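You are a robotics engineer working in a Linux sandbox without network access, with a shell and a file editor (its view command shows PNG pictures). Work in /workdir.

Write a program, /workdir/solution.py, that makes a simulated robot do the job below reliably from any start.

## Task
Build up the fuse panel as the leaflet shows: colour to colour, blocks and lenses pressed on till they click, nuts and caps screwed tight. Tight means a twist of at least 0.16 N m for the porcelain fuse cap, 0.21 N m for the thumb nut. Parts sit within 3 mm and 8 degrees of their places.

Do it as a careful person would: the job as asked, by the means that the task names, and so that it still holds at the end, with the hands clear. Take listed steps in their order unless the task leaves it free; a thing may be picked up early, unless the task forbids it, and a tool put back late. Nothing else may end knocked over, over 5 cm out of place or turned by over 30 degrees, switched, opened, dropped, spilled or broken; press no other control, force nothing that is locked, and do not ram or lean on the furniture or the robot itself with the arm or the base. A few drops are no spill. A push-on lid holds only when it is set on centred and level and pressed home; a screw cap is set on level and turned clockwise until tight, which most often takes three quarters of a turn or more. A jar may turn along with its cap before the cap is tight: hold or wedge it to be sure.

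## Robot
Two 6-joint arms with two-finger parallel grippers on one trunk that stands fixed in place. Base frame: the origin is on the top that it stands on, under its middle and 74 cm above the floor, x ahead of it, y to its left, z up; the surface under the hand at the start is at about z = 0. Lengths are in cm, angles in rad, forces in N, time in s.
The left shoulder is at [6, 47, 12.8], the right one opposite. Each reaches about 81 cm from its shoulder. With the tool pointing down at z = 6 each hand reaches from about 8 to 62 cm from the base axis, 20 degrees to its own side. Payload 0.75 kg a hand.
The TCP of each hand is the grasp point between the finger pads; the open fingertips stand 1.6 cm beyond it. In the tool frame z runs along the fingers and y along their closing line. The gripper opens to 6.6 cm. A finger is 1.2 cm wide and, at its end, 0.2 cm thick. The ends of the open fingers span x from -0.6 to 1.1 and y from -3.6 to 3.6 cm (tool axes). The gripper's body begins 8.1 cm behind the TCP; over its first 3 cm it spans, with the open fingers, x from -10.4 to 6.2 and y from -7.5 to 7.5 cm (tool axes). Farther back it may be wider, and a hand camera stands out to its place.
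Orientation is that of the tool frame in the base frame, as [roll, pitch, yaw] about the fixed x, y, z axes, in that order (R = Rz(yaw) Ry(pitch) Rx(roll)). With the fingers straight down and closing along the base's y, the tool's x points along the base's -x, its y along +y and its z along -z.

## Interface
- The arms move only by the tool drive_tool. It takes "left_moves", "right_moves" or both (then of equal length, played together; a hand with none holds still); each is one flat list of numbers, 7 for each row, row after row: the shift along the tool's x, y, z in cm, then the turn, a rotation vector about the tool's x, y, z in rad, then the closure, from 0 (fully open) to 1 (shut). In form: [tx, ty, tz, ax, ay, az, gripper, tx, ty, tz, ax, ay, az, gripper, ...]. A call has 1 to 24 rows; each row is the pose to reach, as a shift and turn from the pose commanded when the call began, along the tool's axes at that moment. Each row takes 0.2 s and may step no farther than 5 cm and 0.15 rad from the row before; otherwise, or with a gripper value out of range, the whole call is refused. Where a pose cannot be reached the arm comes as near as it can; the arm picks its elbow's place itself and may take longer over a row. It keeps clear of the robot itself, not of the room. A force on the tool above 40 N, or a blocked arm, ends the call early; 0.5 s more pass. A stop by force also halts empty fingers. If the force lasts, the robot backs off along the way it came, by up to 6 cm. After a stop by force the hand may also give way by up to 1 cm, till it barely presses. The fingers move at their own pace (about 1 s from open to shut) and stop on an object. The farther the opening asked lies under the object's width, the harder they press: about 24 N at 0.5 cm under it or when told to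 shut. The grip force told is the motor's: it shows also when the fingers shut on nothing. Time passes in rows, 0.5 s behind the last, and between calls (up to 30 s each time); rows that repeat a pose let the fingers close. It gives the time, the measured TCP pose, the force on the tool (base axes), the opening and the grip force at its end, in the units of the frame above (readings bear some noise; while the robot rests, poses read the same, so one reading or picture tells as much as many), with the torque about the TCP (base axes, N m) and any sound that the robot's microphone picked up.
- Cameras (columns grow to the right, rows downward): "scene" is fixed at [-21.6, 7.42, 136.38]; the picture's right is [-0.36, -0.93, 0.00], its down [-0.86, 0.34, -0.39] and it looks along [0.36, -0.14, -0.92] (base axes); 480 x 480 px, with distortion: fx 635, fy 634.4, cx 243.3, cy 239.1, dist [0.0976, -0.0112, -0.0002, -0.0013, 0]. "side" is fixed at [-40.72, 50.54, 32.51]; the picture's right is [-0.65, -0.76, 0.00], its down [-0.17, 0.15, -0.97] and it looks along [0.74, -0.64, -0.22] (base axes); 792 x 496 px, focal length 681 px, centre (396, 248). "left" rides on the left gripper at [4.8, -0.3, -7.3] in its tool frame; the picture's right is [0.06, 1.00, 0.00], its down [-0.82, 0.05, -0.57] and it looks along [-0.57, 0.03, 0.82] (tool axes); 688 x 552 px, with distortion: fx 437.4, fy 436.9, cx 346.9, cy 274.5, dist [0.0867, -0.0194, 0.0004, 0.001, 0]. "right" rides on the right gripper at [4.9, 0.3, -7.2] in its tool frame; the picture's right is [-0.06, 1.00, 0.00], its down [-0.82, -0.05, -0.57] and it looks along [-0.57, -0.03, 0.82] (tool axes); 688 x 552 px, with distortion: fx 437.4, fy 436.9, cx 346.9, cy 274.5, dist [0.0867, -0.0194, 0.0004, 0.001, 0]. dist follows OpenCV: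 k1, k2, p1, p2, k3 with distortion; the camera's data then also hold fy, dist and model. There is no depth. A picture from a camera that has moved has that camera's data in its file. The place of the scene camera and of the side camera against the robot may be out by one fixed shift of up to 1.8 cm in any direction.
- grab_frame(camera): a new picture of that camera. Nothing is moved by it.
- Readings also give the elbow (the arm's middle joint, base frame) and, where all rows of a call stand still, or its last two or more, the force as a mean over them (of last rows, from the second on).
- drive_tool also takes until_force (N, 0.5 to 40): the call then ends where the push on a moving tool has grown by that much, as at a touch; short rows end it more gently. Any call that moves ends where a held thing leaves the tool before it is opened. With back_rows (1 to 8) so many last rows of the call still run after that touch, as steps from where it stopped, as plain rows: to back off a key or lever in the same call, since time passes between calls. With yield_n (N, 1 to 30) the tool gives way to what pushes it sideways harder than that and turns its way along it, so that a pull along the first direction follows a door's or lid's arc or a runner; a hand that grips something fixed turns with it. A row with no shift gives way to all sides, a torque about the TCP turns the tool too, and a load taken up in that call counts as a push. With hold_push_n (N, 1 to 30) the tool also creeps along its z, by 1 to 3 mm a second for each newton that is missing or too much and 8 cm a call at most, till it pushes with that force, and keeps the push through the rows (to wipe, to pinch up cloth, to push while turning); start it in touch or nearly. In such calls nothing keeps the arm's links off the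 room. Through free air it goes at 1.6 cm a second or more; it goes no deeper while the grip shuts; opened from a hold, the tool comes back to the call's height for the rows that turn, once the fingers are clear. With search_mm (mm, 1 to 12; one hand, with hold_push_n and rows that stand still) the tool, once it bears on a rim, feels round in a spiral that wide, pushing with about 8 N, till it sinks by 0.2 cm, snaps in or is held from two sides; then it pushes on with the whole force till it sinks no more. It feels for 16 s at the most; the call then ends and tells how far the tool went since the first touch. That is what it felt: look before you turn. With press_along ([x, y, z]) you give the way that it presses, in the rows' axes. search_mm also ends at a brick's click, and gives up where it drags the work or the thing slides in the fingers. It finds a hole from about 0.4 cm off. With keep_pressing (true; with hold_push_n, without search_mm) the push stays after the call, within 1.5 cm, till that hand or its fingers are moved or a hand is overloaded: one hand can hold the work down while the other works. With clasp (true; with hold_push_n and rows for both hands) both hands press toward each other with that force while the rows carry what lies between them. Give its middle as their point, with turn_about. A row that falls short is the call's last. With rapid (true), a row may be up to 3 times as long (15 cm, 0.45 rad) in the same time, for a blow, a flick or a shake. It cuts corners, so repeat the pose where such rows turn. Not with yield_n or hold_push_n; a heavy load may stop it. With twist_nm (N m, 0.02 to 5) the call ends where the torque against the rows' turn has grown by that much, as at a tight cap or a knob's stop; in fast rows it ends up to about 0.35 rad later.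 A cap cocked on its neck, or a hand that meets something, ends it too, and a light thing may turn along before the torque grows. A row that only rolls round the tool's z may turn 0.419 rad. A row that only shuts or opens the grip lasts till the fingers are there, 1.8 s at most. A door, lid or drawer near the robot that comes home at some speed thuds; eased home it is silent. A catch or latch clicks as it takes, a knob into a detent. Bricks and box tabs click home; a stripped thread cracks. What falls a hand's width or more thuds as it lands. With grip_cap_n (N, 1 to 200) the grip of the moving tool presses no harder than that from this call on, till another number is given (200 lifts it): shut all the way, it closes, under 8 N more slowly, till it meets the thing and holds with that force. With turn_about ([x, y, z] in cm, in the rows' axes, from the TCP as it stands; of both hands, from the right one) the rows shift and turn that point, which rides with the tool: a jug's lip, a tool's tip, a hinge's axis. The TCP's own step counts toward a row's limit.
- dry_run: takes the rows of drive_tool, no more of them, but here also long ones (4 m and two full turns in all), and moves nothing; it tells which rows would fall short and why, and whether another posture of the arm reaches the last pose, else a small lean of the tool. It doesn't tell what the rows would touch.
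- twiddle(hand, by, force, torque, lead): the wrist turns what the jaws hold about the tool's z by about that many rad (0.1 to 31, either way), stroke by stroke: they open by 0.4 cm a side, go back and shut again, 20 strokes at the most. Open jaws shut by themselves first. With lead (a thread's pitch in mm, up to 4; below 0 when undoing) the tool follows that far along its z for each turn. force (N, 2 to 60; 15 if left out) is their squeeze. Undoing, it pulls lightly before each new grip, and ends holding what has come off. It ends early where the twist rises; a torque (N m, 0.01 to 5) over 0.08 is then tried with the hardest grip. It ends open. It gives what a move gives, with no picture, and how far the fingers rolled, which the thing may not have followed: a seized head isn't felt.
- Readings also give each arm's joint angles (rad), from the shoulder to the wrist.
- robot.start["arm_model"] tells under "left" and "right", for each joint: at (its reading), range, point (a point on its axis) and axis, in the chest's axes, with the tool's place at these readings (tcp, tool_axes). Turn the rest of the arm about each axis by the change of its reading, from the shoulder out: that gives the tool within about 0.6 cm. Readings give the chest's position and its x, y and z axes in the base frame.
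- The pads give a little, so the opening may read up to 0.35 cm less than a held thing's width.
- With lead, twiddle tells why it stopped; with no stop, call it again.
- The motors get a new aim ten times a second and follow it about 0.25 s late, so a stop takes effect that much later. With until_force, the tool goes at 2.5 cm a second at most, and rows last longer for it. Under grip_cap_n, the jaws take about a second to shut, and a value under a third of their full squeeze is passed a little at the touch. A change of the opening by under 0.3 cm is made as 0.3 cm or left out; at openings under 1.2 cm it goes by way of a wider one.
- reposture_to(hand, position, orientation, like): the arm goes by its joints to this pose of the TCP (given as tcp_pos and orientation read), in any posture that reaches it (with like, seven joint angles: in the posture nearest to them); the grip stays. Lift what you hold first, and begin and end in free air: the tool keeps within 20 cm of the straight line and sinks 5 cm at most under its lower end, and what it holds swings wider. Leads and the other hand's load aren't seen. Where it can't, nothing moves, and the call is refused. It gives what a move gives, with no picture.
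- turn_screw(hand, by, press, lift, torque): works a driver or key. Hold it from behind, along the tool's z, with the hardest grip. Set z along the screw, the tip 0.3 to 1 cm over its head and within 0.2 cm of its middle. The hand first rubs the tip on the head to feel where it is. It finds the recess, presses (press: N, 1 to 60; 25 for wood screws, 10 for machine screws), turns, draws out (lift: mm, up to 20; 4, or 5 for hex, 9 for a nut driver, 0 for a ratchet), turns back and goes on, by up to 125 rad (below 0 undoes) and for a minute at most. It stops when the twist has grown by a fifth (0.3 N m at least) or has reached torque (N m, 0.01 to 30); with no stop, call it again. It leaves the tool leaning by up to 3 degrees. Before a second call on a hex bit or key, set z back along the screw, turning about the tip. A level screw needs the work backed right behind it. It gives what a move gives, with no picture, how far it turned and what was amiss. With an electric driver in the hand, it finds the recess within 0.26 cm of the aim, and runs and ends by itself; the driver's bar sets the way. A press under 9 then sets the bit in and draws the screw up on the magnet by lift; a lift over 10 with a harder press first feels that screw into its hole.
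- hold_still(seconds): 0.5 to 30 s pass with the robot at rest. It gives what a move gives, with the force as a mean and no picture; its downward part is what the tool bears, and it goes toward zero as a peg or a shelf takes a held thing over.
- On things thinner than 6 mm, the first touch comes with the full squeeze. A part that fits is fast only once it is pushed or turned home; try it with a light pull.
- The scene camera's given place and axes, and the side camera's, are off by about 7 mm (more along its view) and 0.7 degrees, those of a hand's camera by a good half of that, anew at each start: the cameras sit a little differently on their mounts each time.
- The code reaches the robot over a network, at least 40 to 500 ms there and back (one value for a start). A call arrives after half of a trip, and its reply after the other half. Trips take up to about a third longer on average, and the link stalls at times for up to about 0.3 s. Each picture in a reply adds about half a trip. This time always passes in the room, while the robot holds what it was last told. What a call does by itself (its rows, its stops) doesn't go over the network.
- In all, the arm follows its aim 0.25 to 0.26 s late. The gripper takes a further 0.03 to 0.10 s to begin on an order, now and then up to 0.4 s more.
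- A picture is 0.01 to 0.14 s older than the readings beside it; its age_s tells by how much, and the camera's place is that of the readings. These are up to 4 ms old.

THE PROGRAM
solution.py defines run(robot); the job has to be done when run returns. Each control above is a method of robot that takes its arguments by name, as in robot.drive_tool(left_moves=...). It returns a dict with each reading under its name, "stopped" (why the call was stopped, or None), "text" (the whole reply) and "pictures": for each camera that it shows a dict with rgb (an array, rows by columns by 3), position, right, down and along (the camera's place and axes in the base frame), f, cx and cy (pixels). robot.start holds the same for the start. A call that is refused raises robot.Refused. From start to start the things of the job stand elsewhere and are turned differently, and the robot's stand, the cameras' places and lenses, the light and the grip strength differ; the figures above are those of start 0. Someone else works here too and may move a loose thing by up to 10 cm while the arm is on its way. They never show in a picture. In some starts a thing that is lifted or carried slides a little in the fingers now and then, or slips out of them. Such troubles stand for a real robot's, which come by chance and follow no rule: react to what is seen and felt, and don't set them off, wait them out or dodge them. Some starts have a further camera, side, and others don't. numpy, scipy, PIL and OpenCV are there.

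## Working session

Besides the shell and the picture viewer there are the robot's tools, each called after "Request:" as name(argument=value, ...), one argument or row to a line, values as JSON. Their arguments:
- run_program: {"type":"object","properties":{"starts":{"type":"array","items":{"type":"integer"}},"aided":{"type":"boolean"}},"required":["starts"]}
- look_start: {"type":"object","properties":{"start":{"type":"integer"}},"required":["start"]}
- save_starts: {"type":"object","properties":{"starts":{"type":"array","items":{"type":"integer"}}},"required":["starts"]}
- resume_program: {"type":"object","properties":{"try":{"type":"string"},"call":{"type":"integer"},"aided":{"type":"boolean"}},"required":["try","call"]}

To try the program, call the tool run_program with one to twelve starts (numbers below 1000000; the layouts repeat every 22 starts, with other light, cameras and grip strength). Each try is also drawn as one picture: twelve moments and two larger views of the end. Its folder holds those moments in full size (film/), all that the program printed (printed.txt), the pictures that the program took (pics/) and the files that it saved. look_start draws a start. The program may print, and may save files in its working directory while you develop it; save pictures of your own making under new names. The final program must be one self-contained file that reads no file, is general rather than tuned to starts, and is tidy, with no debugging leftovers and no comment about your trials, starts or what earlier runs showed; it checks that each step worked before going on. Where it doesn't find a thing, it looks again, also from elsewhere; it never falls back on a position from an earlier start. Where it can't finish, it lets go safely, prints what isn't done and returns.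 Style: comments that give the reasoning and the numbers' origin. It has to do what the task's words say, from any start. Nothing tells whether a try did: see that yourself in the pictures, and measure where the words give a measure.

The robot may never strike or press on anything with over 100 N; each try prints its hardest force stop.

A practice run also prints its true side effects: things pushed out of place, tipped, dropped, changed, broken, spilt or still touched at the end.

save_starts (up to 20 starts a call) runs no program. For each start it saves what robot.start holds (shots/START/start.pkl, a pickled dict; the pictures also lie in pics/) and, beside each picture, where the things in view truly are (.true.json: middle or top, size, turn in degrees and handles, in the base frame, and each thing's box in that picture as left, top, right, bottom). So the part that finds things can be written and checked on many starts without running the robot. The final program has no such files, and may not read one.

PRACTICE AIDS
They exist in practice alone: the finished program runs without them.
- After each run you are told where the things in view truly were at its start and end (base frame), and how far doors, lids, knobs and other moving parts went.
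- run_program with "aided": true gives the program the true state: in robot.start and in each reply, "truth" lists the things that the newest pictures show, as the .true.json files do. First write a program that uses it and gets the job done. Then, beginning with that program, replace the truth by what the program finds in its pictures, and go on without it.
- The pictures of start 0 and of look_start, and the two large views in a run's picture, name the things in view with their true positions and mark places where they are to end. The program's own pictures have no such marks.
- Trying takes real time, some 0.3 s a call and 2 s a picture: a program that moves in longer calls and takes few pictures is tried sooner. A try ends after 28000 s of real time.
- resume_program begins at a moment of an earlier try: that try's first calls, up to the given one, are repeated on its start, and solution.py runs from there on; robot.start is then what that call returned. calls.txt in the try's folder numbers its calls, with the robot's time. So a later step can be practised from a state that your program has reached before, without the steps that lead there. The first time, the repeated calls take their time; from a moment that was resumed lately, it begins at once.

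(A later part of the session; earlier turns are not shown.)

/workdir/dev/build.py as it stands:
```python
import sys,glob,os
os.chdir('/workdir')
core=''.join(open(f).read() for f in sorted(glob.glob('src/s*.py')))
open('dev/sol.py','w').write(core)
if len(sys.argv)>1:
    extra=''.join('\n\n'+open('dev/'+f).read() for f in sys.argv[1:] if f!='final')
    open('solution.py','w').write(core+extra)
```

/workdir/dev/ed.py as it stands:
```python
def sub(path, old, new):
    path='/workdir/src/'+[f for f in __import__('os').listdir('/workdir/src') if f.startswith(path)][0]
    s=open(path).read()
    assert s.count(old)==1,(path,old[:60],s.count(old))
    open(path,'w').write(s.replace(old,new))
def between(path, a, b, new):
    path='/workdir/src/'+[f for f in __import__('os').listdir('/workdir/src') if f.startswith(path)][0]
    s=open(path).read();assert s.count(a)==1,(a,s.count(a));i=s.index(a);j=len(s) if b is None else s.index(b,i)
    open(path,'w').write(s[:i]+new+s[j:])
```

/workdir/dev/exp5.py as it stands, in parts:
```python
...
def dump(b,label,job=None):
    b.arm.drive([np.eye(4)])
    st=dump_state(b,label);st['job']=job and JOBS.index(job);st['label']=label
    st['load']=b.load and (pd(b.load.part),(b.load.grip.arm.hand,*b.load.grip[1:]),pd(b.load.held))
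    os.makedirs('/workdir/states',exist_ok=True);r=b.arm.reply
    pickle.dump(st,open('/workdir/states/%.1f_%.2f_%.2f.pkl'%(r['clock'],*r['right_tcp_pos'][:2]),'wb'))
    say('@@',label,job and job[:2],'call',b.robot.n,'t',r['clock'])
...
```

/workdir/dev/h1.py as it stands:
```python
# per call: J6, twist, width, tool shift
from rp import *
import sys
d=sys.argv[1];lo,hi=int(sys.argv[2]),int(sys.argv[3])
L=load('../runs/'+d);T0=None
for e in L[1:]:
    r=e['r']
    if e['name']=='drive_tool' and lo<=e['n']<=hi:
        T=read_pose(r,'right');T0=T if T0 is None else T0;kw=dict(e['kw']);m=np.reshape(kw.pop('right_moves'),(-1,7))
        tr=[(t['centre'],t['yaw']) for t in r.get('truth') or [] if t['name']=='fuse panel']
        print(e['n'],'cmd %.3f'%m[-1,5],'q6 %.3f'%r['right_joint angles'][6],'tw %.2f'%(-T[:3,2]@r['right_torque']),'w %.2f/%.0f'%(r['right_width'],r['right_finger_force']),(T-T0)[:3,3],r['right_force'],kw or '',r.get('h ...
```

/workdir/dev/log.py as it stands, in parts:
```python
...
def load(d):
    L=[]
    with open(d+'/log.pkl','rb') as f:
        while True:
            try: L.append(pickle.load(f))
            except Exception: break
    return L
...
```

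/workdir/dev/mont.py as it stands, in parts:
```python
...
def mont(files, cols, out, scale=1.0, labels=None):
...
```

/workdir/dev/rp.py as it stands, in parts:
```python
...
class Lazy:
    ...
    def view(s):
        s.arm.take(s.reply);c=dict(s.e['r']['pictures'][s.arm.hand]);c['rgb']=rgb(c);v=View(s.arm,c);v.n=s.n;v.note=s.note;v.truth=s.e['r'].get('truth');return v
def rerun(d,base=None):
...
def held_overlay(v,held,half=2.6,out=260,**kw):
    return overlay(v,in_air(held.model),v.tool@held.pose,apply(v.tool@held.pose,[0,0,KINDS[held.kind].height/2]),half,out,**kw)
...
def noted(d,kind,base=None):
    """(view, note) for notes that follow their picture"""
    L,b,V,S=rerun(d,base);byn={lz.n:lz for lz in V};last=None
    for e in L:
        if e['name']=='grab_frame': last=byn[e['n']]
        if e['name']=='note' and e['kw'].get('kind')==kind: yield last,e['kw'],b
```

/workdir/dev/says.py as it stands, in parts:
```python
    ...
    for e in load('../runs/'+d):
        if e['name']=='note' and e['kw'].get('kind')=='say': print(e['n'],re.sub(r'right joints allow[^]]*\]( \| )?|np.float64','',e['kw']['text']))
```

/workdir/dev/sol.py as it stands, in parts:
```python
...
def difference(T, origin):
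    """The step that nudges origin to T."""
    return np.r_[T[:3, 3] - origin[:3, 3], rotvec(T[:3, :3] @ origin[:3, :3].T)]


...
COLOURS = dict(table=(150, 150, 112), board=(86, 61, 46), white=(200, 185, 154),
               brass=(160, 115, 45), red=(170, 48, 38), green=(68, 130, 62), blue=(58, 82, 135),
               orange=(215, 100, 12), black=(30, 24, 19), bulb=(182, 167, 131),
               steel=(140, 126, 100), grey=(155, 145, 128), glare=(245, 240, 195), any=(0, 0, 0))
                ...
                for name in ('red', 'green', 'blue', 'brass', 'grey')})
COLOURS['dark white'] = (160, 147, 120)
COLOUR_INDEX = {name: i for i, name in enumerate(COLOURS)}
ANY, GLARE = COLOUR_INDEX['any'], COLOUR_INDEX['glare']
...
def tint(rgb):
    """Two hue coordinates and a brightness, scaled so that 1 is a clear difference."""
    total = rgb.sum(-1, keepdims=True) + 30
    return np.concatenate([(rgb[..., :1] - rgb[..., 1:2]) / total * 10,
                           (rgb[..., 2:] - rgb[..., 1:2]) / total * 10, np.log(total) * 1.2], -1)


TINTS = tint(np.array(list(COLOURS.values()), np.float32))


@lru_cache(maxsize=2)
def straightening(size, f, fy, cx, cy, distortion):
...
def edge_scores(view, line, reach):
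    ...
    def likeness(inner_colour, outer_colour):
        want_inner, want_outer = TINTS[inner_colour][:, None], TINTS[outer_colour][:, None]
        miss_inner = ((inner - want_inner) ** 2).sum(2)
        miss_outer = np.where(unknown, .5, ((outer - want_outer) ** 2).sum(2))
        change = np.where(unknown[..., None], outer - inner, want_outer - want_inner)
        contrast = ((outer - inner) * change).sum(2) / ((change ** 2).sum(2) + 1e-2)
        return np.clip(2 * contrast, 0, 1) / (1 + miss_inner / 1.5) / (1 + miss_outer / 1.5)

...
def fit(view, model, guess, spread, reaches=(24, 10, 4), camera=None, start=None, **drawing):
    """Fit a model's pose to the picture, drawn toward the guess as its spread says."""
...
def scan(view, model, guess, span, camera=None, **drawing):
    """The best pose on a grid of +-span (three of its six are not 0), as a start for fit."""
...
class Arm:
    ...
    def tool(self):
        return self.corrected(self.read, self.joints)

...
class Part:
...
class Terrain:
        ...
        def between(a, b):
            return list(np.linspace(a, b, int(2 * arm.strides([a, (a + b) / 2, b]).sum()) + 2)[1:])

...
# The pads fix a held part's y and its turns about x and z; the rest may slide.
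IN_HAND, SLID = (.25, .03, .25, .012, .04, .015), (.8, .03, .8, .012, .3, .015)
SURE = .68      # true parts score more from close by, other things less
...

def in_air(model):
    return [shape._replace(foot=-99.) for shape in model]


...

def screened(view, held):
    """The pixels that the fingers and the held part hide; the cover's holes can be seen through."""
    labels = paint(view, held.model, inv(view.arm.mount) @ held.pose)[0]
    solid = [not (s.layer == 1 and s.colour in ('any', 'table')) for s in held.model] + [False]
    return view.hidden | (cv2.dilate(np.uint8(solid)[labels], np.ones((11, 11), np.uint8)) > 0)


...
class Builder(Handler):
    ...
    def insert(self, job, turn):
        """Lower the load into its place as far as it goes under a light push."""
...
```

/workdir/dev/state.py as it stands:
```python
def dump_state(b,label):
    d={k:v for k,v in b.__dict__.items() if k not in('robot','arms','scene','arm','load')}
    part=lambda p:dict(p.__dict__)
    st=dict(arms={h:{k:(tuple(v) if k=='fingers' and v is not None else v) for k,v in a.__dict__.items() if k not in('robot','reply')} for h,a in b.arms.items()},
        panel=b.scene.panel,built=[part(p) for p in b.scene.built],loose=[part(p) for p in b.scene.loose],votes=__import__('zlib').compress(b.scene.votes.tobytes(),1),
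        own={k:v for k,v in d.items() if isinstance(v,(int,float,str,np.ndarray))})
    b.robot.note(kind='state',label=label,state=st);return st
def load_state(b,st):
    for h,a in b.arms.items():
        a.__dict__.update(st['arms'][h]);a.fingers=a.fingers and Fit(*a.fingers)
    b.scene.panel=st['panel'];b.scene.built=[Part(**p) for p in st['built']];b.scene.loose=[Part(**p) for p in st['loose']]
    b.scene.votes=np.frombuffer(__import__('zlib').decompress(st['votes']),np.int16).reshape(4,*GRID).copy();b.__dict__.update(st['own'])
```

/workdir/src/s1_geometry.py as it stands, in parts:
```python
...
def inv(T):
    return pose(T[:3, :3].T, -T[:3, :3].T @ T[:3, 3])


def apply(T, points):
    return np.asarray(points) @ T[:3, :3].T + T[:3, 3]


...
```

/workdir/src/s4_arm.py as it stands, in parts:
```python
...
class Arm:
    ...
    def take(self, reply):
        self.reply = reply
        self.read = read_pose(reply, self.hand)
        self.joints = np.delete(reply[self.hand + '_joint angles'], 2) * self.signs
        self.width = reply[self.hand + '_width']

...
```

```bash
cd /workdir/dev; awk '$1>=278 && $1<=335' /tmp/s0.txt | cut -c1-200; for s in 0 1 6 9 12; do echo "## $s"; grep -n -B2 -A3 -E "^(286|274|988|183|366|187) refit" /tmp/s$s.txt | cut -c1-160; done
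```

```text
280 inspect left green cartridge [50.93 10.67 3.2 ] 0.89 -> (([-0.25, 0.1 , -0.06]), '0.86 up 1.0')
286 refit [1.91 0.02 5.11] [ 3.27 14.7 -0.82] 0.61 w 1.96
288 refit [1.92 0.02 5.07] [ 0.12 -0.38 -0.01] 0.55 w 1.96
293 inspect left green cartridge [15.09 -2.69 3.2 ] 0.89 -> (([-0.06, -0.09, -0.04]), '0.86 up 1.0')
293 choose green cartridge cost 0.0 right tilt 0 None
296 inspect right green cartridge [15.03 -2.78 3.17] 0.86 -> (([0.14, 0.03, 0.05]), '0.90 up 1.0')
302 TROUBLE a part slipped out of the right hand ['pick', 'slide', 'follow', 'drive']
303 search cartridge green [15.25 -2.36]
309 choose green cartridge cost 0.0 right tilt 0 None
311 inspect right green cartridge [15.28 -2.98 3.19] 0.91 -> (([-0.01, 0.07, 0.03]), '0.90 up 1.0')
318 refit [ 0.3 -0.01 4.73] [-0.83 0.46 -0.13] 0.64 w 1.96
319 @@ install ('cartridge', 'green') call 319 t 607.3
321 refit [ 0.29 -0.02 4.75] [-0.04 0.19 0.03] 0.65 w 1.96
321 aim [ 1.19 -0.74 0.15 -0.29 -0.16 0.18] 0.84 265
322 slide 0.30 {'until_force': 12} part [-6.61 2.86 5.5 ] tilt 0.2 q6 -0.024 F [-2.4, -3.3, -1.7] tw 0.005 w 1.96/24 
323 slide part [-6.69 2.98 5.33] tilt 0.5 q6 -0.030 F [-0.5, -1.2, -0.6] tw -0.053 w 1.96/24 
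324 settle 0.05 part [-6.53 2.97 5.34] tilt 0.2 q6 -0.024 F [-0.6, -0.4, -0.3] tw 0.070 w 1.96/24 
325 slide 0.20 {'until_force': 8} part [-6.64 3. 4.25] tilt 0.7 q6 -0.028 F [-0.1, -0.3, 5.3] tw -0.037 w 1.96/24 
326 press 11.00 1.60 part [-6.74 3.08 3.95] tilt 1.2 q6 -0.028 F [-0.1, -0.1, 10.2] tw -0.020 w 1.96/24 
327 press 16.00 1.60 part [-6.78 3.11 3.48] tilt 1.7 q6 -0.028 F [-0.5, -2.0, 17.9] tw 0.031 w 1.96/24 
328 press 1.50 part [-6.61 3. 3.5 ] tilt 1.0 q6 -0.028 F [-2.6, -4.5, 2.8] tw -0.016 w 1.96/24 
329 set_opening 2.88 part [-6.48 2.91 3.16] tilt 0.4 q6 -0.028 F [-2.2, -3.7, 0.6] tw -0.023 w 2.87/0 
330 slide 0.30 tips [-6.63 3.03 10.09] tilt 0.7 q6 -0.028 F [-1.4, -1.7, -2.2] tw 0.008 w 2.87/0 
332 seated cartridge [-0. -0.02 0.01] tilt 0.8 q 0.67 truth ([(([-0.08, -0.06]), 0, [3.5, 8.3])], [28.1, -14.9], -95.0)
333 @@ job ('cartridge', 'red') call 333 t 629.9
333 choose red cartridge cost 4.3 left tilt 0 [15. -2.5 3.2]
## 0
106-277 choose green cartridge cost 5.9 left tilt 20 [15. -2.5 3.2]
107-280 inspect left green cartridge [50.93 10.67 3.2 ] 0.89 -> (([-0.25, 0.1 , -0.06]), '0.86 up 1.0')
108:286 refit [1.91 0.02 5.11] [ 3.27 14.7 -0.82] 0.61 w 1.96
109-288 refit [1.92 0.02 5.07] [ 0.12 -0.38 -0.01] 0.55 w 1.96
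110-293 inspect left green cartridge [15.09 -2.69 3.2 ] 0.89 -> (([-0.06, -0.09, -0.04]), '0.86 up 1.0')
111-293 choose green cartridge cost 0.0 right tilt 0 None
## 1
92-267 choose blue ring cost 4.9 left tilt 0 [12.5 0. 1. ]
93-269 inspect left blue ring [36.89 13.28 1. ] 0.94 -> (([ 0.39, -0.24, 0.01]), '0.72 up 1.0')
94:274 refit [ 0.41 -0.07 1.59] [ 0.59 -2.56 -0.88] 0.47 w 2.33
95-277 refit [ 0.41 -0.08 1.58] [-0. -0.03 -0.1 ] 0.49 w 2.33
96-282 inspect left blue ring [12.52 -0.13 1. ] 0.94 -> (([-0.05, -0.08, 0.02]), '0.90 up 1.0')
97-282 choose blue ring cost 0.1 right tilt 0 None
--
365-980 choose white cap cost 4.3 left tilt 35 [20. 0. 3.61]
366-982 inspect left white cap [19.48 19.01 2.12] 0.94 -> (([ 0.52, -0.07, -0.09]), '0.84 up -0.0')
367:988 refit [ 3.36 -0.05 1.87] [ 0.32 -6.79 0.83] 0.70 w 4.05
368-991 refit [ 3.36 -0.06 1.86] [-0.01 -0.02 -0.04] 0.62 w 4.05
369-996 inspect left white cap [20.08 -0.14 3.61] 0.94 -> (([ 0.01, 0.04, -0.16]), '0.83 up 1.0')
370-996 choose white cap cost 0.0 right tilt 0 None
## 6
37-180 refit [0.37 0.01 2.65] [0.11 0.58 0.82] 0.61 w 1.39
38-181 @@ install ('block', 'green') call 181 t 390.9
39:183 refit [0.39 0.01 3.21] [ 0.27 5.65 -0.28] 0.56 w 1.39
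40-183 aim [ 0.62 -0. 0.37 -0.13 0.14 -0.06] 0.85 366
41-184 slide 0.30 {'until_force': 12} part [10.88 2.6 2.41] tilt 0.3 q6 0.867 F [-1.2, -1.4, 0.3] tw 0.010 w 1.39/32 
42-186 settle 0.05 part [10.82 2.63 2.44] tilt 0.3 q6 0.867 F [-2.6, -1.8, -1.0] tw 0.020 w 1.39/32 
--
146-357 inspect left blue cartridge [46.86 15.96 3.2 ] 0.89 -> (([ 0.11, -0.01, -0.01]), '0.95 up 1.0')
147-363 refit [0.25 0.01 3.69] [-0.54 -0.06 -1.27] 0.68 w 1.94
148:366 refit [0.2 0.02 3.98] [-0.46 2.95 0.44] 0.59 w 1.94
149-371 inspect left blue cartridge [10.03 -5.2 3.2 ] 0.89 -> (([-0.04, 0.03, -0. ]), '0.91 up 1.0')
150-371 choose blue cartridge cost 0.1 right tilt 0 None
151-374 inspect right blue cartridge [ 9.99 -5.17 3.2 ] 0.91 -> (([-0.03, -0.15, 0.03]), '0.87 up 1.0')
## 9
46-177 choose green ring cost 8.8 left tilt 35 [12.5 7.5 1. ]
47-180 inspect left green ring [55.01 2.19 1. ] 0.94 -> (([-0.37, 0.76, -0.01]), '0.86 up 1.0')
48:187 refit [0.22 0.01 2.14] [-3.05 5.2 -1.13] 0.60 w 2.34
49-190 refit [0.22 0.01 2.16] [0.02 0.18 0.16] 0.58 w 2.34
50-195 inspect left green ring [12.62 7.49 1. ] 0.94 -> (([-0.17, 0.23, -0.01]), '0.90 up 1.0')
51-195 choose green ring cost 0.0 right tilt 0 None
## 12
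```

```bash
cd /workdir/dev; cat > i6.py <<'EOF'
from rp import *
import sol,sys,pickle
R=[]
for d in ('011_start0','011_start9','011_start1','011_start6','011_start12'):
    for lz,note,b in noted(d,'refit'):
        v=lz.view();v.arm=copy(v.arm);v.arm.robot=None;v.arm.reply=None;v.arm.sightings=[];v.arm.fingers=None
        R.append((d[9:],lz.n,v,note))
pickle.dump(R,open('/tmp/refits.pkl','wb'));print(len(R))
R=[]
for d in ('011_start0','011_start9','011_start1','011_start6','011_start12'):
    for lz,note,b in noted(d,'seated'):
        v=lz.view();v.arm=copy(v.arm);v.arm.robot=None;v.arm.reply=None;v.arm.sightings=[];v.arm.fingers=None
        R.append((d[9:],lz.n,v,note))
pickle.dump(R,open('/tmp/seats.pkl','wb'));print(len(R))
EOF
head -12 c1.py; python3 i6.py; ls -la /tmp/refits.pkl
```

```text
from sol import *; from log import load,rgb; from mont import mont
import time
np.set_printoptions(precision=2,suppress=True,linewidth=190)
class Fake:
    def __init__(s,L):
        s.start=L[0]['r']
def replay(d):
    L=load(d);R=Fake(L);A={h:Arm(R,h) for h in('left','right')};V=[];note={}
    for e in L[1:]:
        if 'left_width' in e['r']:
            for a in A.values(): a.take(e['r'])
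        if e['name']=='note': note=e['kw']
276
73
-rw-r--r-- 1 agent agent 536873549 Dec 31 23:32 /tmp/refits.pkl
```

```bash
cd /workdir/dev; cat > /tmp/e1.py <<'EOF'
import sys;sys.path.insert(0,'/workdir/dev')
from ed import *
sub('s3','''TINTS = tint(np.array(list(COLOURS.values()), np.float32))
''','''TINTS = tint(np.array(list(COLOURS.values()), np.float32))
# Polished brass mirrors the room: its hue tells much, its brightness little.
TINT_WEIGHTS = np.array([(1, 1, .15 if name == 'polished' else 1) for name in COLOURS], np.float32)
''')
sub('s3',"COLOURS['dark white'] = (160, 147, 120)\n","COLOURS.update({'dark white': (160, 147, 120), 'polished': (110, 76, 28)})\n")
sub('s3','''        miss_inner = ((inner - want_inner) ** 2).sum(2)
        miss_outer = np.where(unknown, .5, ((outer - want_outer) ** 2).sum(2))
        change = np.where(unknown[..., None], outer - inner, want_outer - want_inner)
''','''        weight = (TINT_WEIGHTS[inner_colour] * TINT_WEIGHTS[outer_colour])[:, None]
        miss_inner = (weight * (inner - want_inner) ** 2).sum(2)
        miss_outer = np.where(unknown, .5, (weight * (outer - want_outer) ** 2).sum(2))
        change = np.where(unknown[..., None], outer - inner, weight * (want_outer - want_inner))
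''')
between('s8','def in_air(model):','def screened','''def in_air(model, foot=-99.):
    """A part's shapes as they show from close by, with nothing hidden above the height foot."""
    brass = all(shape.colour.endswith(('brass', 'black')) for shape in model)
    return [shape._replace(foot=foot, colour='polished' if brass else shape.colour)
            for shape in model]


def in_hand(view, held, behind='table'):
    """The held part with its pose in the tool's frame fitted to the view."""
    model, drawing = in_air(held.model), dict(camera=view.arm.mount, behind=behind)
    stayed = fit(view, model, held.pose, IN_HAND, (20, 10, 4), spacing=4, **drawing)
    # It slides downward, if at all: that is along the fingers unless the hand is tilted.
    aside = .15 if view.tool[2, 2] < -.98 else .8
    start = scan(view, model, held.pose @ np.eye(4), np.array([aside, 0, 1.3, 0, .3, 0]), **drawing)
    slid = fit(view, model, held.pose, (aside, .03, .8, .012, .3, .015), (10, 6, 4), start=start,
               spacing=4, **drawing)
    found = slid if slid.quality > stayed.quality + .08 else stayed
    return replace(held, pose=found.pose, score=found.quality)


'''.replace(' @ np.eye(4)',''))
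sub('s8',"IN_HAND, SLID = (.25, .03, .25, .012, .04, .015), (.8, .03, .8, .012, .3, .015)","IN_HAND = (.15, .03, .15, .012, .04, .015)")
EOF
cp sol.py sol_old.py; python3 /tmp/e1.py; python3 build.py; cat > i7.py <<'EOF'
from rp import *
import sol_old,sys
R=pickle.load(open('/tmp/refits.pkl','rb'));Q={};ims=[];lab=[]
for d,n,v,note in R:
    h=Part(**note['held']);r=in_hand(v,h,note['behind']);o=sol_old.in_hand(v,sol_old.Part(**note['held']),note['behind'])
    dr,do=(difference(x.pose,h.pose)[[0,2,4]]*[10,10,57] for x in (r,o))
    Q.setdefault((h.kind,note['behind']),[]).append((r.score,o.score,*abs(dr),*abs(do)))
    if abs(dr-do).max()>1.5 or abs(dr).max()>3.5:
        print(d,n,h,note['behind'],'new',dr,'%.2f'%r.score,'old',do,'%.2f'%o.score,'tilt %.0f'%np.degrees(np.arccos(-v.tool[2,2])))
        ims.append(held_overlay(v,r,3.2,240));lab.append('%s %d %.2f'%(d,n,r.score))
for k,q in sorted(Q.items()): q=np.array(q);print(k,len(q),'min %.2f'%q[:,0].min(),np.median(q,0))
mont(ims[:24],6,'/workdir/v/m1.png',1,lab)
EOF
python3 i7.py
```

```text
0 151 green block table new [-0.56  0.03 -4.21] 0.75 old [-0.56  0.04 -4.22] 0.75 tilt 55
0 286 green cartridge table new [ 3.27 14.69 -0.84] 0.61 old [ 3.27 14.69 -0.84] 0.60 tilt 20
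0 456 brass nut any new [0.03 0.05 0.56] 0.70 old [-3.66  5.21  1.62] 0.32 tilt 1
0 488 brass nut any new [-0.61  4.62  5.08] 0.57 old [-1.68  5.57  0.08] 0.31 tilt 2
9 187 green ring table new [-2.95  5.05 -1.06] 0.59 old [-3.05  5.2  -1.13] 0.60 tilt 34
1 915 white cap table new [1.59 1.44 4.08] 0.58 old [1.61 1.44 4.1 ] 0.58 tilt 50
1 988 white cap table new [ 0.32 -6.8   0.84] 0.70 old [ 0.32 -6.8   0.84] 0.70 tilt 35
6 183 green block any new [ 0.29  5.52 -0.35] 0.56 old [ 0.27  5.64 -0.28] 0.56 tilt 1
('block', 'any') 10 min 0.47 [0.55 0.55 0.13 0.16 0.26 0.15 0.17 0.29]
('block', 'table') 74 min 0.51 [0.82 0.82 0.12 0.15 0.47 0.12 0.15 0.47]
('cap', 'any') 7 min 0.64 [0.67 0.67 0.05 0.05 0.04 0.05 0.05 0.03]
('cap', 'table') 29 min 0.37 [0.66 0.66 0.19 0.34 0.36 0.19 0.34 0.34]
('cartridge', 'any') 15 min 0.54 [0.61 0.61 0.06 0.32 0.14 0.07 0.38 0.17]
('cartridge', 'table') 33 min 0.47 [0.61 0.61 0.44 0.35 0.36 0.47 0.37 0.36]
('cover', 'any') 5 min 0.75 [0.81 0.81 0.02 0.03 0.02 0.02 0.03 0.02]
('cover', 'table') 5 min 0.80 [0.82 0.83 0.09 0.14 0.28 0.09 0.15 0.28]
('lens', 'any') 12 min 0.62 [0.68 0.68 0.06 0.15 0.63 0.08 0.16 0.59]
('lens', 'table') 14 min 0.66 [0.73 0.73 0.17 0.12 0.64 0.2  0.15 0.54]
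('nut', 'any') 10 min 0.57 [0.68 0.37 0.03 0.09 0.28 0.05 0.12 0.25]
('nut', 'table') 12 min 0.63 [0.71 0.56 0.38 0.24 0.33 0.33 0.28 0.26]
('ring', 'any') 15 min 0.52 [0.63 0.63 0.12 0.08 0.1  0.12 0.08 0.1 ]
('ring', 'table') 35 min 0.44 [0.53 0.53 0.34 0.5  0.75 0.36 0.51 0.75]
```

View /workdir/v/m1.png

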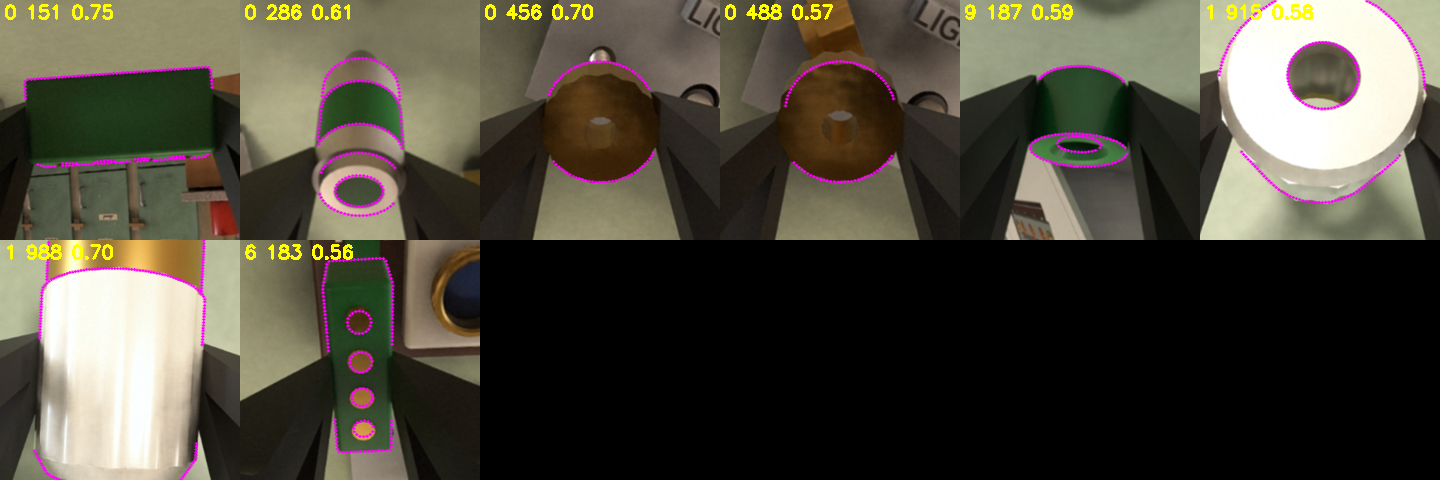

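```bash
cd /workdir/dev; for s in 1 12; do echo "#### $s"; awk '/@@ install \(.cap/{p=1} /@@ job/{p=0} p' /tmp/s$s.txt | grep -v -E "refit|aim|settle|slide (0.30|part)" | sed 's/F \[[^]]*\] //; s/the right tool went since the first touch//;s/(right hand).*//; s/np.float64//g' | cut -c1-190; done;  for s in 1 6; do awk '/@@ install \(.lens/{p=1} /@@ job/{p=0} p' /tmp/s$s.txt | grep -v -E "refit|aim|@@|settle|slide (0.30|part)|seated" | sed 's/q6 [-0-9.]* //; s/tw [-0-9.]* //; s/the right tool went since the first touch//;s/(right hand).*//' | cut -c1-140; done
```

```text
#### 1
837 @@ install ('cap', 'white') call 837 t 1802.0
846 slide 0.20 {'until_force': 8} part [-6.63 2.93 4.09] tilt 0.2 q6 -1.550 tw -0.029 w 4.00/33 STOP 4 force
848 stroke part [-6.62 2.92 3.85] tilt 0.4 q6 2.791 tw 0.061 w 4.00/33 []
856 hold tips [-6.33 3.29 6.97] tilt 0.3 q6 -2.820 tw 0.070 w 4.08/33 
859 stroke tips [-6.6 3.36 6.65] tilt 0.7 q6 2.813 tw 0.090 w 4.08/33 []
867 hold tips [-6.35 3.3 7.03] tilt 0.2 q6 -2.827 tw -0.015 w 4.05/32 
870 stroke tips [-6.59 3.38 6.75] tilt 0.4 q6 2.822 tw 0.106 w 4.05/32 []
878 hold tips [-6.31 3.31 6.92] tilt 0.2 q6 -2.820 tw 0.034 w 3.98/32 
880 stroke tips [-6.94 2.59 6.71] tilt 1.7 q6 0.440 tw -0.380 w 3.98/33 STOP 9 torque grew by the amount asked []
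883 tighten True 0.09 0.44 0.94 tips [-6.95 2.59 6.71] tilt 1.6 q6 0.457 tw 0.935 w 3.98/33 
888 seated cap [-0.1 -0.1 0.1] tilt 0.7 q 0.84 truth ([], [14.9, -18.2], 168.0)
931 @@ install ('cap', 'white') call 931 t 2032.4
937 slide 0.20 {'until_force': 8} part [-0.18 2.96 4.13] tilt 0.1 q6 -1.536 tw -0.023 w 4.05/33 STOP 4 force
939 stroke part [-0.07 2.87 3.88] tilt 0.4 q6 2.798 tw 0.066 w 4.03/32 []
946 hold tips [0.06 3.33 7.08] tilt 0.3 q6 -2.822 tw 0.022 w 4.10/33 
949 stroke tips [-0.18 3.33 6.77] tilt 0.5 q6 2.810 tw 0.108 w 4.10/33 []
957 hold tips [0.09 3.31 6.97] tilt 0.3 q6 -2.820 tw -0.005 w 4.10/33 
960 stroke tips [-0.18 3.34 6.67] tilt 0.3 q6 2.820 tw 0.042 w 4.10/33 []
967 hold tips [0.07 3.36 6.88] tilt 0.3 q6 -2.827 tw 0.017 w 4.03/33 
969 stroke tips [-0.33 2.57 6.69] tilt 1.2 q6 0.410 tw -0.381 w 3.98/31 STOP 9 torque grew by the amount asked []
971 tighten True 0.09 0.57 tips [-0.33 2.57 6.69] tilt 1.1 q6 0.421 tw 0.568 w 3.98/31 
976 seated cap [-0.15 -0.07 0.14] tilt 0.6 q 0.82 truth ([], [14.9, -18.2], 168.0)
1008 @@ install ('cap', 'white') call 1008 t 2233.6
1016 slide 0.20 {'until_force': 8} part [6.42 3.02 4.07] tilt 0.2 q6 0.346 tw 0.023 w 4.05/32 STOP 4 force
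1018 stroke part [6.45 2.89 3.95] tilt 0.2 q6 2.820 tw 0.063 w 4.05/31 [(([0.01, 0.02]), 0, [3.9, 9.7])]
1026 hold tips [6.47 3.29 6.86] tilt 0.3 q6 -2.819 tw 0.024 w 4.10/33 
1029 stroke tips [6.28 3.25 6.57] tilt 0.5 q6 2.820 tw 0.051 w 4.10/33 [(([0.01, 0.02]), 0, [3.7, 9.5])]
1035 hold tips [6.5 3.34 6.97] tilt 0.1 q6 -2.822 tw 0.023 w 4.10/33 
1038 stroke tips [6.24 3.3 6.68] tilt 0.2 q6 2.817 tw 0.141 w 4.10/32 [(([0.01, 0.02]), 0, [3.4, 9.2])]
1045 hold tips [6.49 3.32 6.98] tilt 0.5 q6 -2.813 tw 0.094 w 4.03/33 
1048 stroke tips [6.18 3.11 6.67] tilt 1.1 q6 2.325 tw -0.322 w 4.00/32 STOP 4 torque grew by the amount asked [(([0.01, 0.02]), 0, [3.1, 8.9])]
1055 hold tips [6.2 2.88 6.89] tilt 0.2 q6 1.323 tw 0.017 w 4.00/33 
1057 tighten True 0.38 0.85 tips [6.2 2.88 6.9 ] tilt 0.1 q6 1.344 tw 0.854 w 4.03/33 
1062 seated cap [-0.14 -0.11 0.05] tilt 0.9 q 0.83 truth ([(([0.01, 0.02]), 0, [3.1, 8.9])], [14.9, -18.2], 168.0)
#### 12
1134 @@ install ('cap', 'white') call 1134 t 2436.7
1139 slide 0.20 {'until_force': 8} part [-6.48 3.01 4.09] tilt 0.1 q6 -1.395 tw 0.001 w 4.00/33 STOP 4 force
1141 stroke part [-6.6 3.12 3.84] tilt 1.0 q6 2.763 tw 0.031 w 4.00/32 []
1148 hold tips [-6.74 2.84 6.99] tilt 0.4 q6 -2.820 tw 0.122 w 4.06/32 
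1151 stroke tips [-6.61 2.76 6.69] tilt 0.2 q6 2.819 tw -0.046 w 4.06/33 []
1157 hold tips [-6.78 2.8 7.03] tilt 0.4 q6 -2.822 tw 0.035 w 4.10/33 
1160 stroke tips [-6.61 2.69 6.74] tilt 0.5 q6 2.824 tw 0.043 w 4.10/33 []
1167 hold tips [-6.72 2.89 7.07] tilt 0.2 q6 -2.819 tw -0.065 w 4.06/33 
1169 stroke tips [-6.18 3.27 6.85] tilt 0.7 q6 0.469 tw -0.340 w 3.97/30 STOP 9 torque grew by the amount asked []
1172 tighten True 0.10 0.40 0.41 tips [-6.17 3.26 6.85] tilt 0.7 q6 0.510 tw 0.410 w 3.97/30 
1177 seated cap [-0.02 0.07 0.08] tilt 0.6 q 0.81 truth ([], [22.2, -27.3], 6.0)
1219 @@ install ('cap', 'white') call 1219 t 2648.1
1225 slide 0.20 {'until_force': 8} part [-0. 3.02 4.07] tilt 0.2 q6 -1.620 tw -0.028 w 4.06/33 STOP 4 force
1227 stroke part [-0.02 3.11 3.83] tilt 0.2 q6 2.796 tw 0.022 w 4.06/32 []
1234 hold tips [-0.28 2.9 6.93] tilt 0.3 q6 -2.813 tw 0.007 w 4.00/33 
1237 stroke tips [-0.13 2.8 6.63] tilt 0.1 q6 2.820 tw 0.088 w 3.97/33 []
1245 hold tips [-0.37 2.88 6.88] tilt 0.5 q6 -2.820 tw 0.030 w 4.06/33 
1248 stroke tips [-0.2 2.72 6.58] tilt 0.5 q6 2.833 tw 0.018 w 4.06/33 []
1257 hold tips [-0.45 2.82 7.01] tilt 0.9 q6 -2.822 tw -0.002 w 4.10/32 
1259 stroke tips [0.34 3.35 6.83] tilt 0.9 q6 0.199 tw -0.409 w 4.10/33 STOP 6 torque grew by the amount asked []
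1262 tighten True -0.09 0.38 0.42 tips [0.35 3.34 6.83] tilt 1.0 q6 0.229 tw 0.422 w 4.10/33 
1267 seated cap [-0.05 -0.02 0.06] tilt 0.2 q 0.79 truth ([], [22.2, -27.3], 6.0)
748 slide 0.20 {'until_force': 8} part [-6.65 -4.25 4.53] tilt 0.3 F [1.9, 0.8, 1.2] w 1.98/33 
749 press 11.00 1.60 part [-6.69 -4.23 4.38] tilt 0.4 F [-0.1, -3.7, 10.5] w 1.98/33 heard: snap
750 press 1.50 part [-6.68 -4.23 4.38] tilt 0.4 F [1.1, -1.0, 0.2] w 1.95/32 
751 set_opening 2.88 part [-6.52 -4.22 4.38] tilt 0.3 F [-0.3, -1.2, 0.3] w 2.85/0 
774 slide 0.20 {'until_force': 8} part [-0.12 -4.34 4.49] tilt 0.0 F [0.8, -0.4, 4.0] w 2.00/34 
775 press 11.00 1.60 part [-0.15 -4.39 4.46] tilt 0.5 F [1.5, -2.6, 12.6] w 2.00/33 
776 press 16.00 1.60 part [-0.17 -4.35 4.36] tilt 0.5 F [-1.8, -7.5, 16.3] w 2.00/33 heard: snap
777 press 1.50 part [-0.17 -4.35 4.36] tilt 0.5 F [0.4, -1.6, -1.7] w 2.00/33 
778 set_opening 2.88 part [-0.11 -4.15 4.34] tilt 0.1 F [-1.1, -3.4, -0.4] w 2.90/0 
803 slide 0.20 {'until_force': 8} part [ 6.46 -4.26 4.52] tilt 0.4 F [0.5, -1.4, 1.8] w 1.98/34 
804 press 11.00 1.60 part [ 6.44 -4.31 4.44] tilt 0.5 F [0.8, -4.3, 8.9] w 1.98/33 heard: snap
805 press 1.50 part [ 6.45 -4.31 4.44] tilt 0.5 F [1.4, -0.9, -0.4] w 1.98/33 
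806 set_opening 2.88 part [ 6.49 -4.19 4.36] tilt 0.1 F [0.3, -1.0, 0.2] w 2.88/0 
640 slide 0.20 {'until_force': 8} part [-6.51 -4.08 4.53] tilt 0.1 F [1.0, 2.4, 0.6] w 1.97/32 
641 press 11.00 1.60 part [-6.56 -4.04 4.33] tilt 0.5 F [-0.1, -2.6, 12.1] w 1.97/32 heard: snap
642 press 1.50 part [-6.55 -4.02 4.33] tilt 0.5 F [0.1, -0.4, -0.2] w 1.97/32 
643 set_opening 2.88 part [-6.46 -4. 4.32] tilt 0.2 F [0.6, -1.0, 0.3] w 2.86/0 
663 slide 0.20 {'until_force': 8} part [-0. -4.14 4.55] tilt 0.3 F [0.0, -2.3, 3.8] w 1.94/32 
664 press 11.00 1.60 part [-0.1 -4.07 4.39] tilt 0.6 F [-1.2, -3.5, 9.9] w 1.94/32 heard: snap
665 press 1.50 part [-0.06 -4.08 4.39] tilt 0.4 F [0.9, -0.6, 0.9] w 1.94/32 
666 set_opening 2.88 part [-0.03 -4.17 4.38] tilt 0.3 F [0.2, 1.5, 1.8] w 2.93/0 
689 slide 0.20 {'until_force': 8} part [ 6.48 -4.14 4.65] tilt 0.1 F [-1.2, -1.6, 3.1] w 1.97/31 STOP 5 force
690 press 11.00 1.60 part [ 6.44 -4.13 4.61] tilt 0.1 F [-3.2, -6.5, 11.2] w 1.97/32 
691 press 16.00 1.60 part [ 6.46 -4.16 4.48] tilt 0.1 F [-3.9, -7.7, 17.3] w 1.97/32 heard: snap
692 press 1.50 part [ 6.47 -4.17 4.49] tilt 0.1 F [-2.0, -3.2, -1.1] w 1.97/32 
693 set_opening 2.88 part [ 6.49 -4.1 4.49] tilt 0.2 F [-0.9, -2.6, -0.2] w 2.86/0 
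```

```bash
cd /workdir/dev; python3 h1.py 011_start9 485 500 | cut -c1-170; python3 - <<'EOF'
from rp import *
L,b,V,S=rerun('011_start9');a=b.arms['right']
P=[e['kw']['panel'] for e in L if e['name']=='note' and e['kw'].get('kind')=='seated' and e['n']>500][0]
for e in L:
    if e['name']=='drive_tool' and (484<=e['n']<=499 or 376<=e['n']<=390):
        a.take(e['r']);T=inv(P)@a.tool;stud=np.array([10.8 if e['n']>400 else -10.8,-4.2,5.5])
        m=np.reshape(e['kw']['right_moves'],(-1,7))
        print(e['n'],'stud in tool',apply(inv(T),stud),'q',a.joints,'last row',m[-1,:6],len(m))
EOF
```

```text
485 cmd -0.009 q6 1.560 tw -0.02 w 2.69/33 [0. 0. 0.] [-0.2, 0.8, 2.3] {'until_force': 8}   the force on the tool changed 171.0
486 cmd 1.267 q6 2.855 tw 0.02 w 2.69/32 [-0.04 -0.01 -0.02] [2.7, 1.7, 4.7] {'hold_push_n': 3, 'twist_nm': 0.12}   171.0
487 cmd 0.000 q6 2.855 tw -0.01 w 2.69/33 [-0.04 -0.01 -0.02] [2.0, 0.9, 5.2] {'hold_push_n': 1.5, 'press_along': [-0.014795081613787326, -0.015233214657335134, 0.9997745
488 cmd 0.000 q6 2.855 tw -0.01 w 3.68/0 [-0.04  0.   -0.02] [-0.2, 1.2, 0.9]    171.0
489 cmd -2.590 q6 0.274 tw -0.09 w 3.68/0 [-0.53 -0.17 -1.04] [0.8, -3.6, -1.1]    171.0
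490 cmd -2.659 q6 -2.391 tw -0.08 w 3.68/0 [-0.78 -0.69 -1.03] [0.5, 2.9, -0.2]    171.0
491 cmd -0.428 q6 -2.822 tw -0.07 w 3.68/0 [-0.74 -0.74 -1.02] [-1.0, 0.0, -0.8]    171.0
492 cmd -0.002 q6 -2.826 tw 0.07 w 3.68/0 [-0.48 -0.51 -0.8 ] [0.6, 1.4, -1.5]    171.0
493 cmd 0.003 q6 -2.817 tw -0.05 w 3.68/0 [-0.48 -0.5  -0.79] [-0.3, 1.0, -0.5]    171.0
494 cmd -0.002 q6 -2.822 tw -0.04 w 3.68/0 [-0.48 -0.4  -0.75] [0.1, 1.3, -0.2]    171.0
495 cmd 0.000 q6 -2.822 tw -0.01 w 2.88/34 [-0.28 -0.51 -0.75] [1.9, 2.6, -0.3]    171.0
496 cmd 2.369 q6 -0.473 tw 0.05 w 2.85/33 [-0.25  0.57 -0.85] [0.3, -0.8, 8.9] {'hold_push_n': 3, 'twist_nm': 0.12}   171.0
497 cmd 2.408 q6 1.326 tw -0.15 w 2.53/33 [ 0.52  0.06 -1.05] [0.9, -0.8, 1.0] {'hold_push_n': 3, 'twist_nm': 0.12}  : the torque grew by the amoun 171.0
498 cmd 0.025 q6 1.326 tw 0.17 w 2.53/33 [ 0.53  0.06 -1.05] [1.0, 2.3, 2.4]    171.0
499 cmd 0.025 q6 1.353 tw 0.19 w 2.53/33 [ 0.53  0.05 -1.05] [-1.2, -0.6, 0.3]    171.0
500 cmd 0.025 q6 1.381 tw 0.16 w 2.53/33 [ 0.53  0.03 -1.05] [0.1, -1.7, 1.3]    171.0
376 stud in tool [ 0.15 -0.04  1.28] q [ 0.83  0.12  1.98 -0.07  1.05 -1.84] last row [0. 0. 0. 0. 0. 0.] 5
377 stud in tool [0.45 0.18 1.23] q [ 0.79  0.15  1.94 -0.02  1.09  0.44] last row [ 0.7   0.01  0.01 -0.07 -0.01  2.36] 20
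378 stud in tool [ 0.43 -0.2   1.17] q [ 0.79  0.1   2.01 -0.03  1.01  2.77] last row [ 0.56 -0.03  0.06 -0.07 -0.01  2.3 ] 22
379 stud in tool [ 0.43 -0.2   1.17] q [ 0.79  0.1   2.01 -0.03  1.01  2.77] last row [0. 0. 0. 0. 0. 0.] 5
380 stud in tool [ 0.38 -0.16  1.16] q [ 0.79  0.1   2.01 -0.02  1.01  2.77] last row [0. 0. 0. 0. 0. 0.] 1
381 stud in tool [0.34 0.4  0.58] q [ 0.8   0.15  1.96 -0.04  1.04  0.32] last row [ 0.82  0.3   0.39  0.05 -0.01 -2.48] 20
382 stud in tool [ 0.07 -0.28  0.52] q [ 0.81  0.14  1.98 -0.04  1.04 -2.38] last row [ 0.86 -0.31 -0.1   0.   -0.   -2.7 ] 20
383 stud in tool [ 0.25 -0.42  0.53] q [ 0.8   0.13  1.99 -0.04  1.03 -2.81] last row [ 0.02 -0.09  0.04  0.   -0.   -0.43] 6
384 stud in tool [ 0.27 -0.22  0.74] q [ 0.8   0.13  1.99 -0.04  1.04 -2.83] last row [ 0.16 -0.13 -0.38  0.01  0.01 -0.01] 3
385 stud in tool [ 0.22 -0.31  0.76] q [ 0.8   0.13  1.99 -0.04  1.04 -2.82] last row [-0.02 -0.    0.13 -0.   -0.    0.  ] 3
386 stud in tool [ 0.21 -0.18  0.76] q [ 0.81  0.13  1.99 -0.04  1.04 -2.82] last row [0. 0. 0. 0. 0. 0.] 1
387 stud in tool [0.2  0.21 0.72] q [ 0.8   0.15  1.96 -0.03  1.05 -0.47] last row [ 0.75 -0.15  0.08 -0.   -0.02  2.37] 20
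388 stud in tool [ 0.45 -0.08  0.62] q [ 0.79  0.13  1.99 -0.03  1.02  1.93] last row [ 0.82  0.25 -0.11  0.   -0.01  2.41] 20
389 stud in tool [ 0.35 -0.18  0.61] q [ 0.8   0.13  1.99 -0.04  1.02  2.81] last row [ 0.06 -0.08  0.04  0.   -0.    0.87] 10
390 stud in tool [ 0.35 -0.18  0.61] q [ 0.8   0.13  1.99 -0.04  1.02  2.81] last row [0. 0. 0. 0. 0. 0.] 5
484 stud in tool [ 0.18 -0.    2.6 ] q [ 1.45 -0.1   2.2  -0.03  1.05  1.58] last row [ 0.79  0.33  2.65 -0.02  0.01  0.  ] 6
485 stud in tool [ 0.23 -0.08  1.52] q [ 1.44 -0.08  2.22 -0.02  1.    1.56] last row [ 0.07  0.01  1.28 -0.    0.01 -0.01] 5
486 stud in tool [ 0.   -0.23  1.48] q [ 1.46 -0.09  2.23 -0.04  0.99  2.85] last row [ 0.26 -0.35 -0.02 -0.01 -0.01  1.27] 14
487 stud in tool [ 0.   -0.23  1.48] q [ 1.46 -0.09  2.23 -0.04  0.99  2.85] last row [0. 0. 0. 0. 0. 0.] 5
488 stud in tool [-0.01 -0.24  1.48] q [ 1.46 -0.09  2.23 -0.04  0.99  2.85] last row [0. 0. 0. 0. 0. 0.] 1
489 stud in tool [-0.24 -0.22  0.47] q [ 1.47 -0.05  2.23 -0.03  1.    0.27] last row [ 0.51 -0.18  0.6   0.03  0.02 -2.59] 20
490 stud in tool [ 0.85 -0.13  0.47] q [ 1.47 -0.07  2.25 -0.03  0.99 -2.39] last row [ 0.91 -0.22 -0.02  0.   -0.   -2.66] 20
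491 stud in tool [0.85 0.18 0.48] q [ 1.47 -0.07  2.25 -0.03  0.99 -2.82] last row [ 0.09 -0.03  0.01 -0.   -0.   -0.43] 6
492 stud in tool [0.54 0.03 0.7 ] q [ 1.47 -0.07  2.24 -0.04  0.99 -2.83] last row [ 0.24  0.13 -0.26 -0.    0.01 -0.  ] 3
493 stud in tool [0.53 0.03 0.71] q [ 1.47 -0.07  2.24 -0.04  0.99 -2.82] last row [ 0.03 -0.02 -0.    0.    0.    0.  ] 3
494 stud in tool [0.43 0.07 0.76] q [ 1.47 -0.07  2.24 -0.04  0.98 -2.82] last row [ 0.05 -0.01 -0.    0.    0.   -0.  ] 3
495 stud in tool [ 0.46 -0.16  0.75] q [ 1.46 -0.07  2.24 -0.04  0.99 -2.82] last row [0. 0. 0. 0. 0. 0.] 1
496 stud in tool [0.58 0.24 0.66] q [ 1.46 -0.06  2.23 -0.03  0.96 -0.47] last row [ 0.63 -0.26  0.23  0.01 -0.02  2.37] 20
497 stud in tool [0.81 0.02 0.44] q [ 1.44 -0.07  2.25 -0.05  0.94  1.33] last row [ 0.92  0.24 -0.03  0.02 -0.01  2.41] 20
498 stud in tool [0.82 0.02 0.44] q [ 1.44 -0.07  2.25 -0.05  0.94  1.33] last row [0.   0.   0.   0.   0.   0.03] 2
499 stud in tool [0.82 0.   0.44] q [ 1.44 -0.07  2.25 -0.05  0.94  1.35] last row [0.   0.   0.   0.   0.   0.03] 2
```

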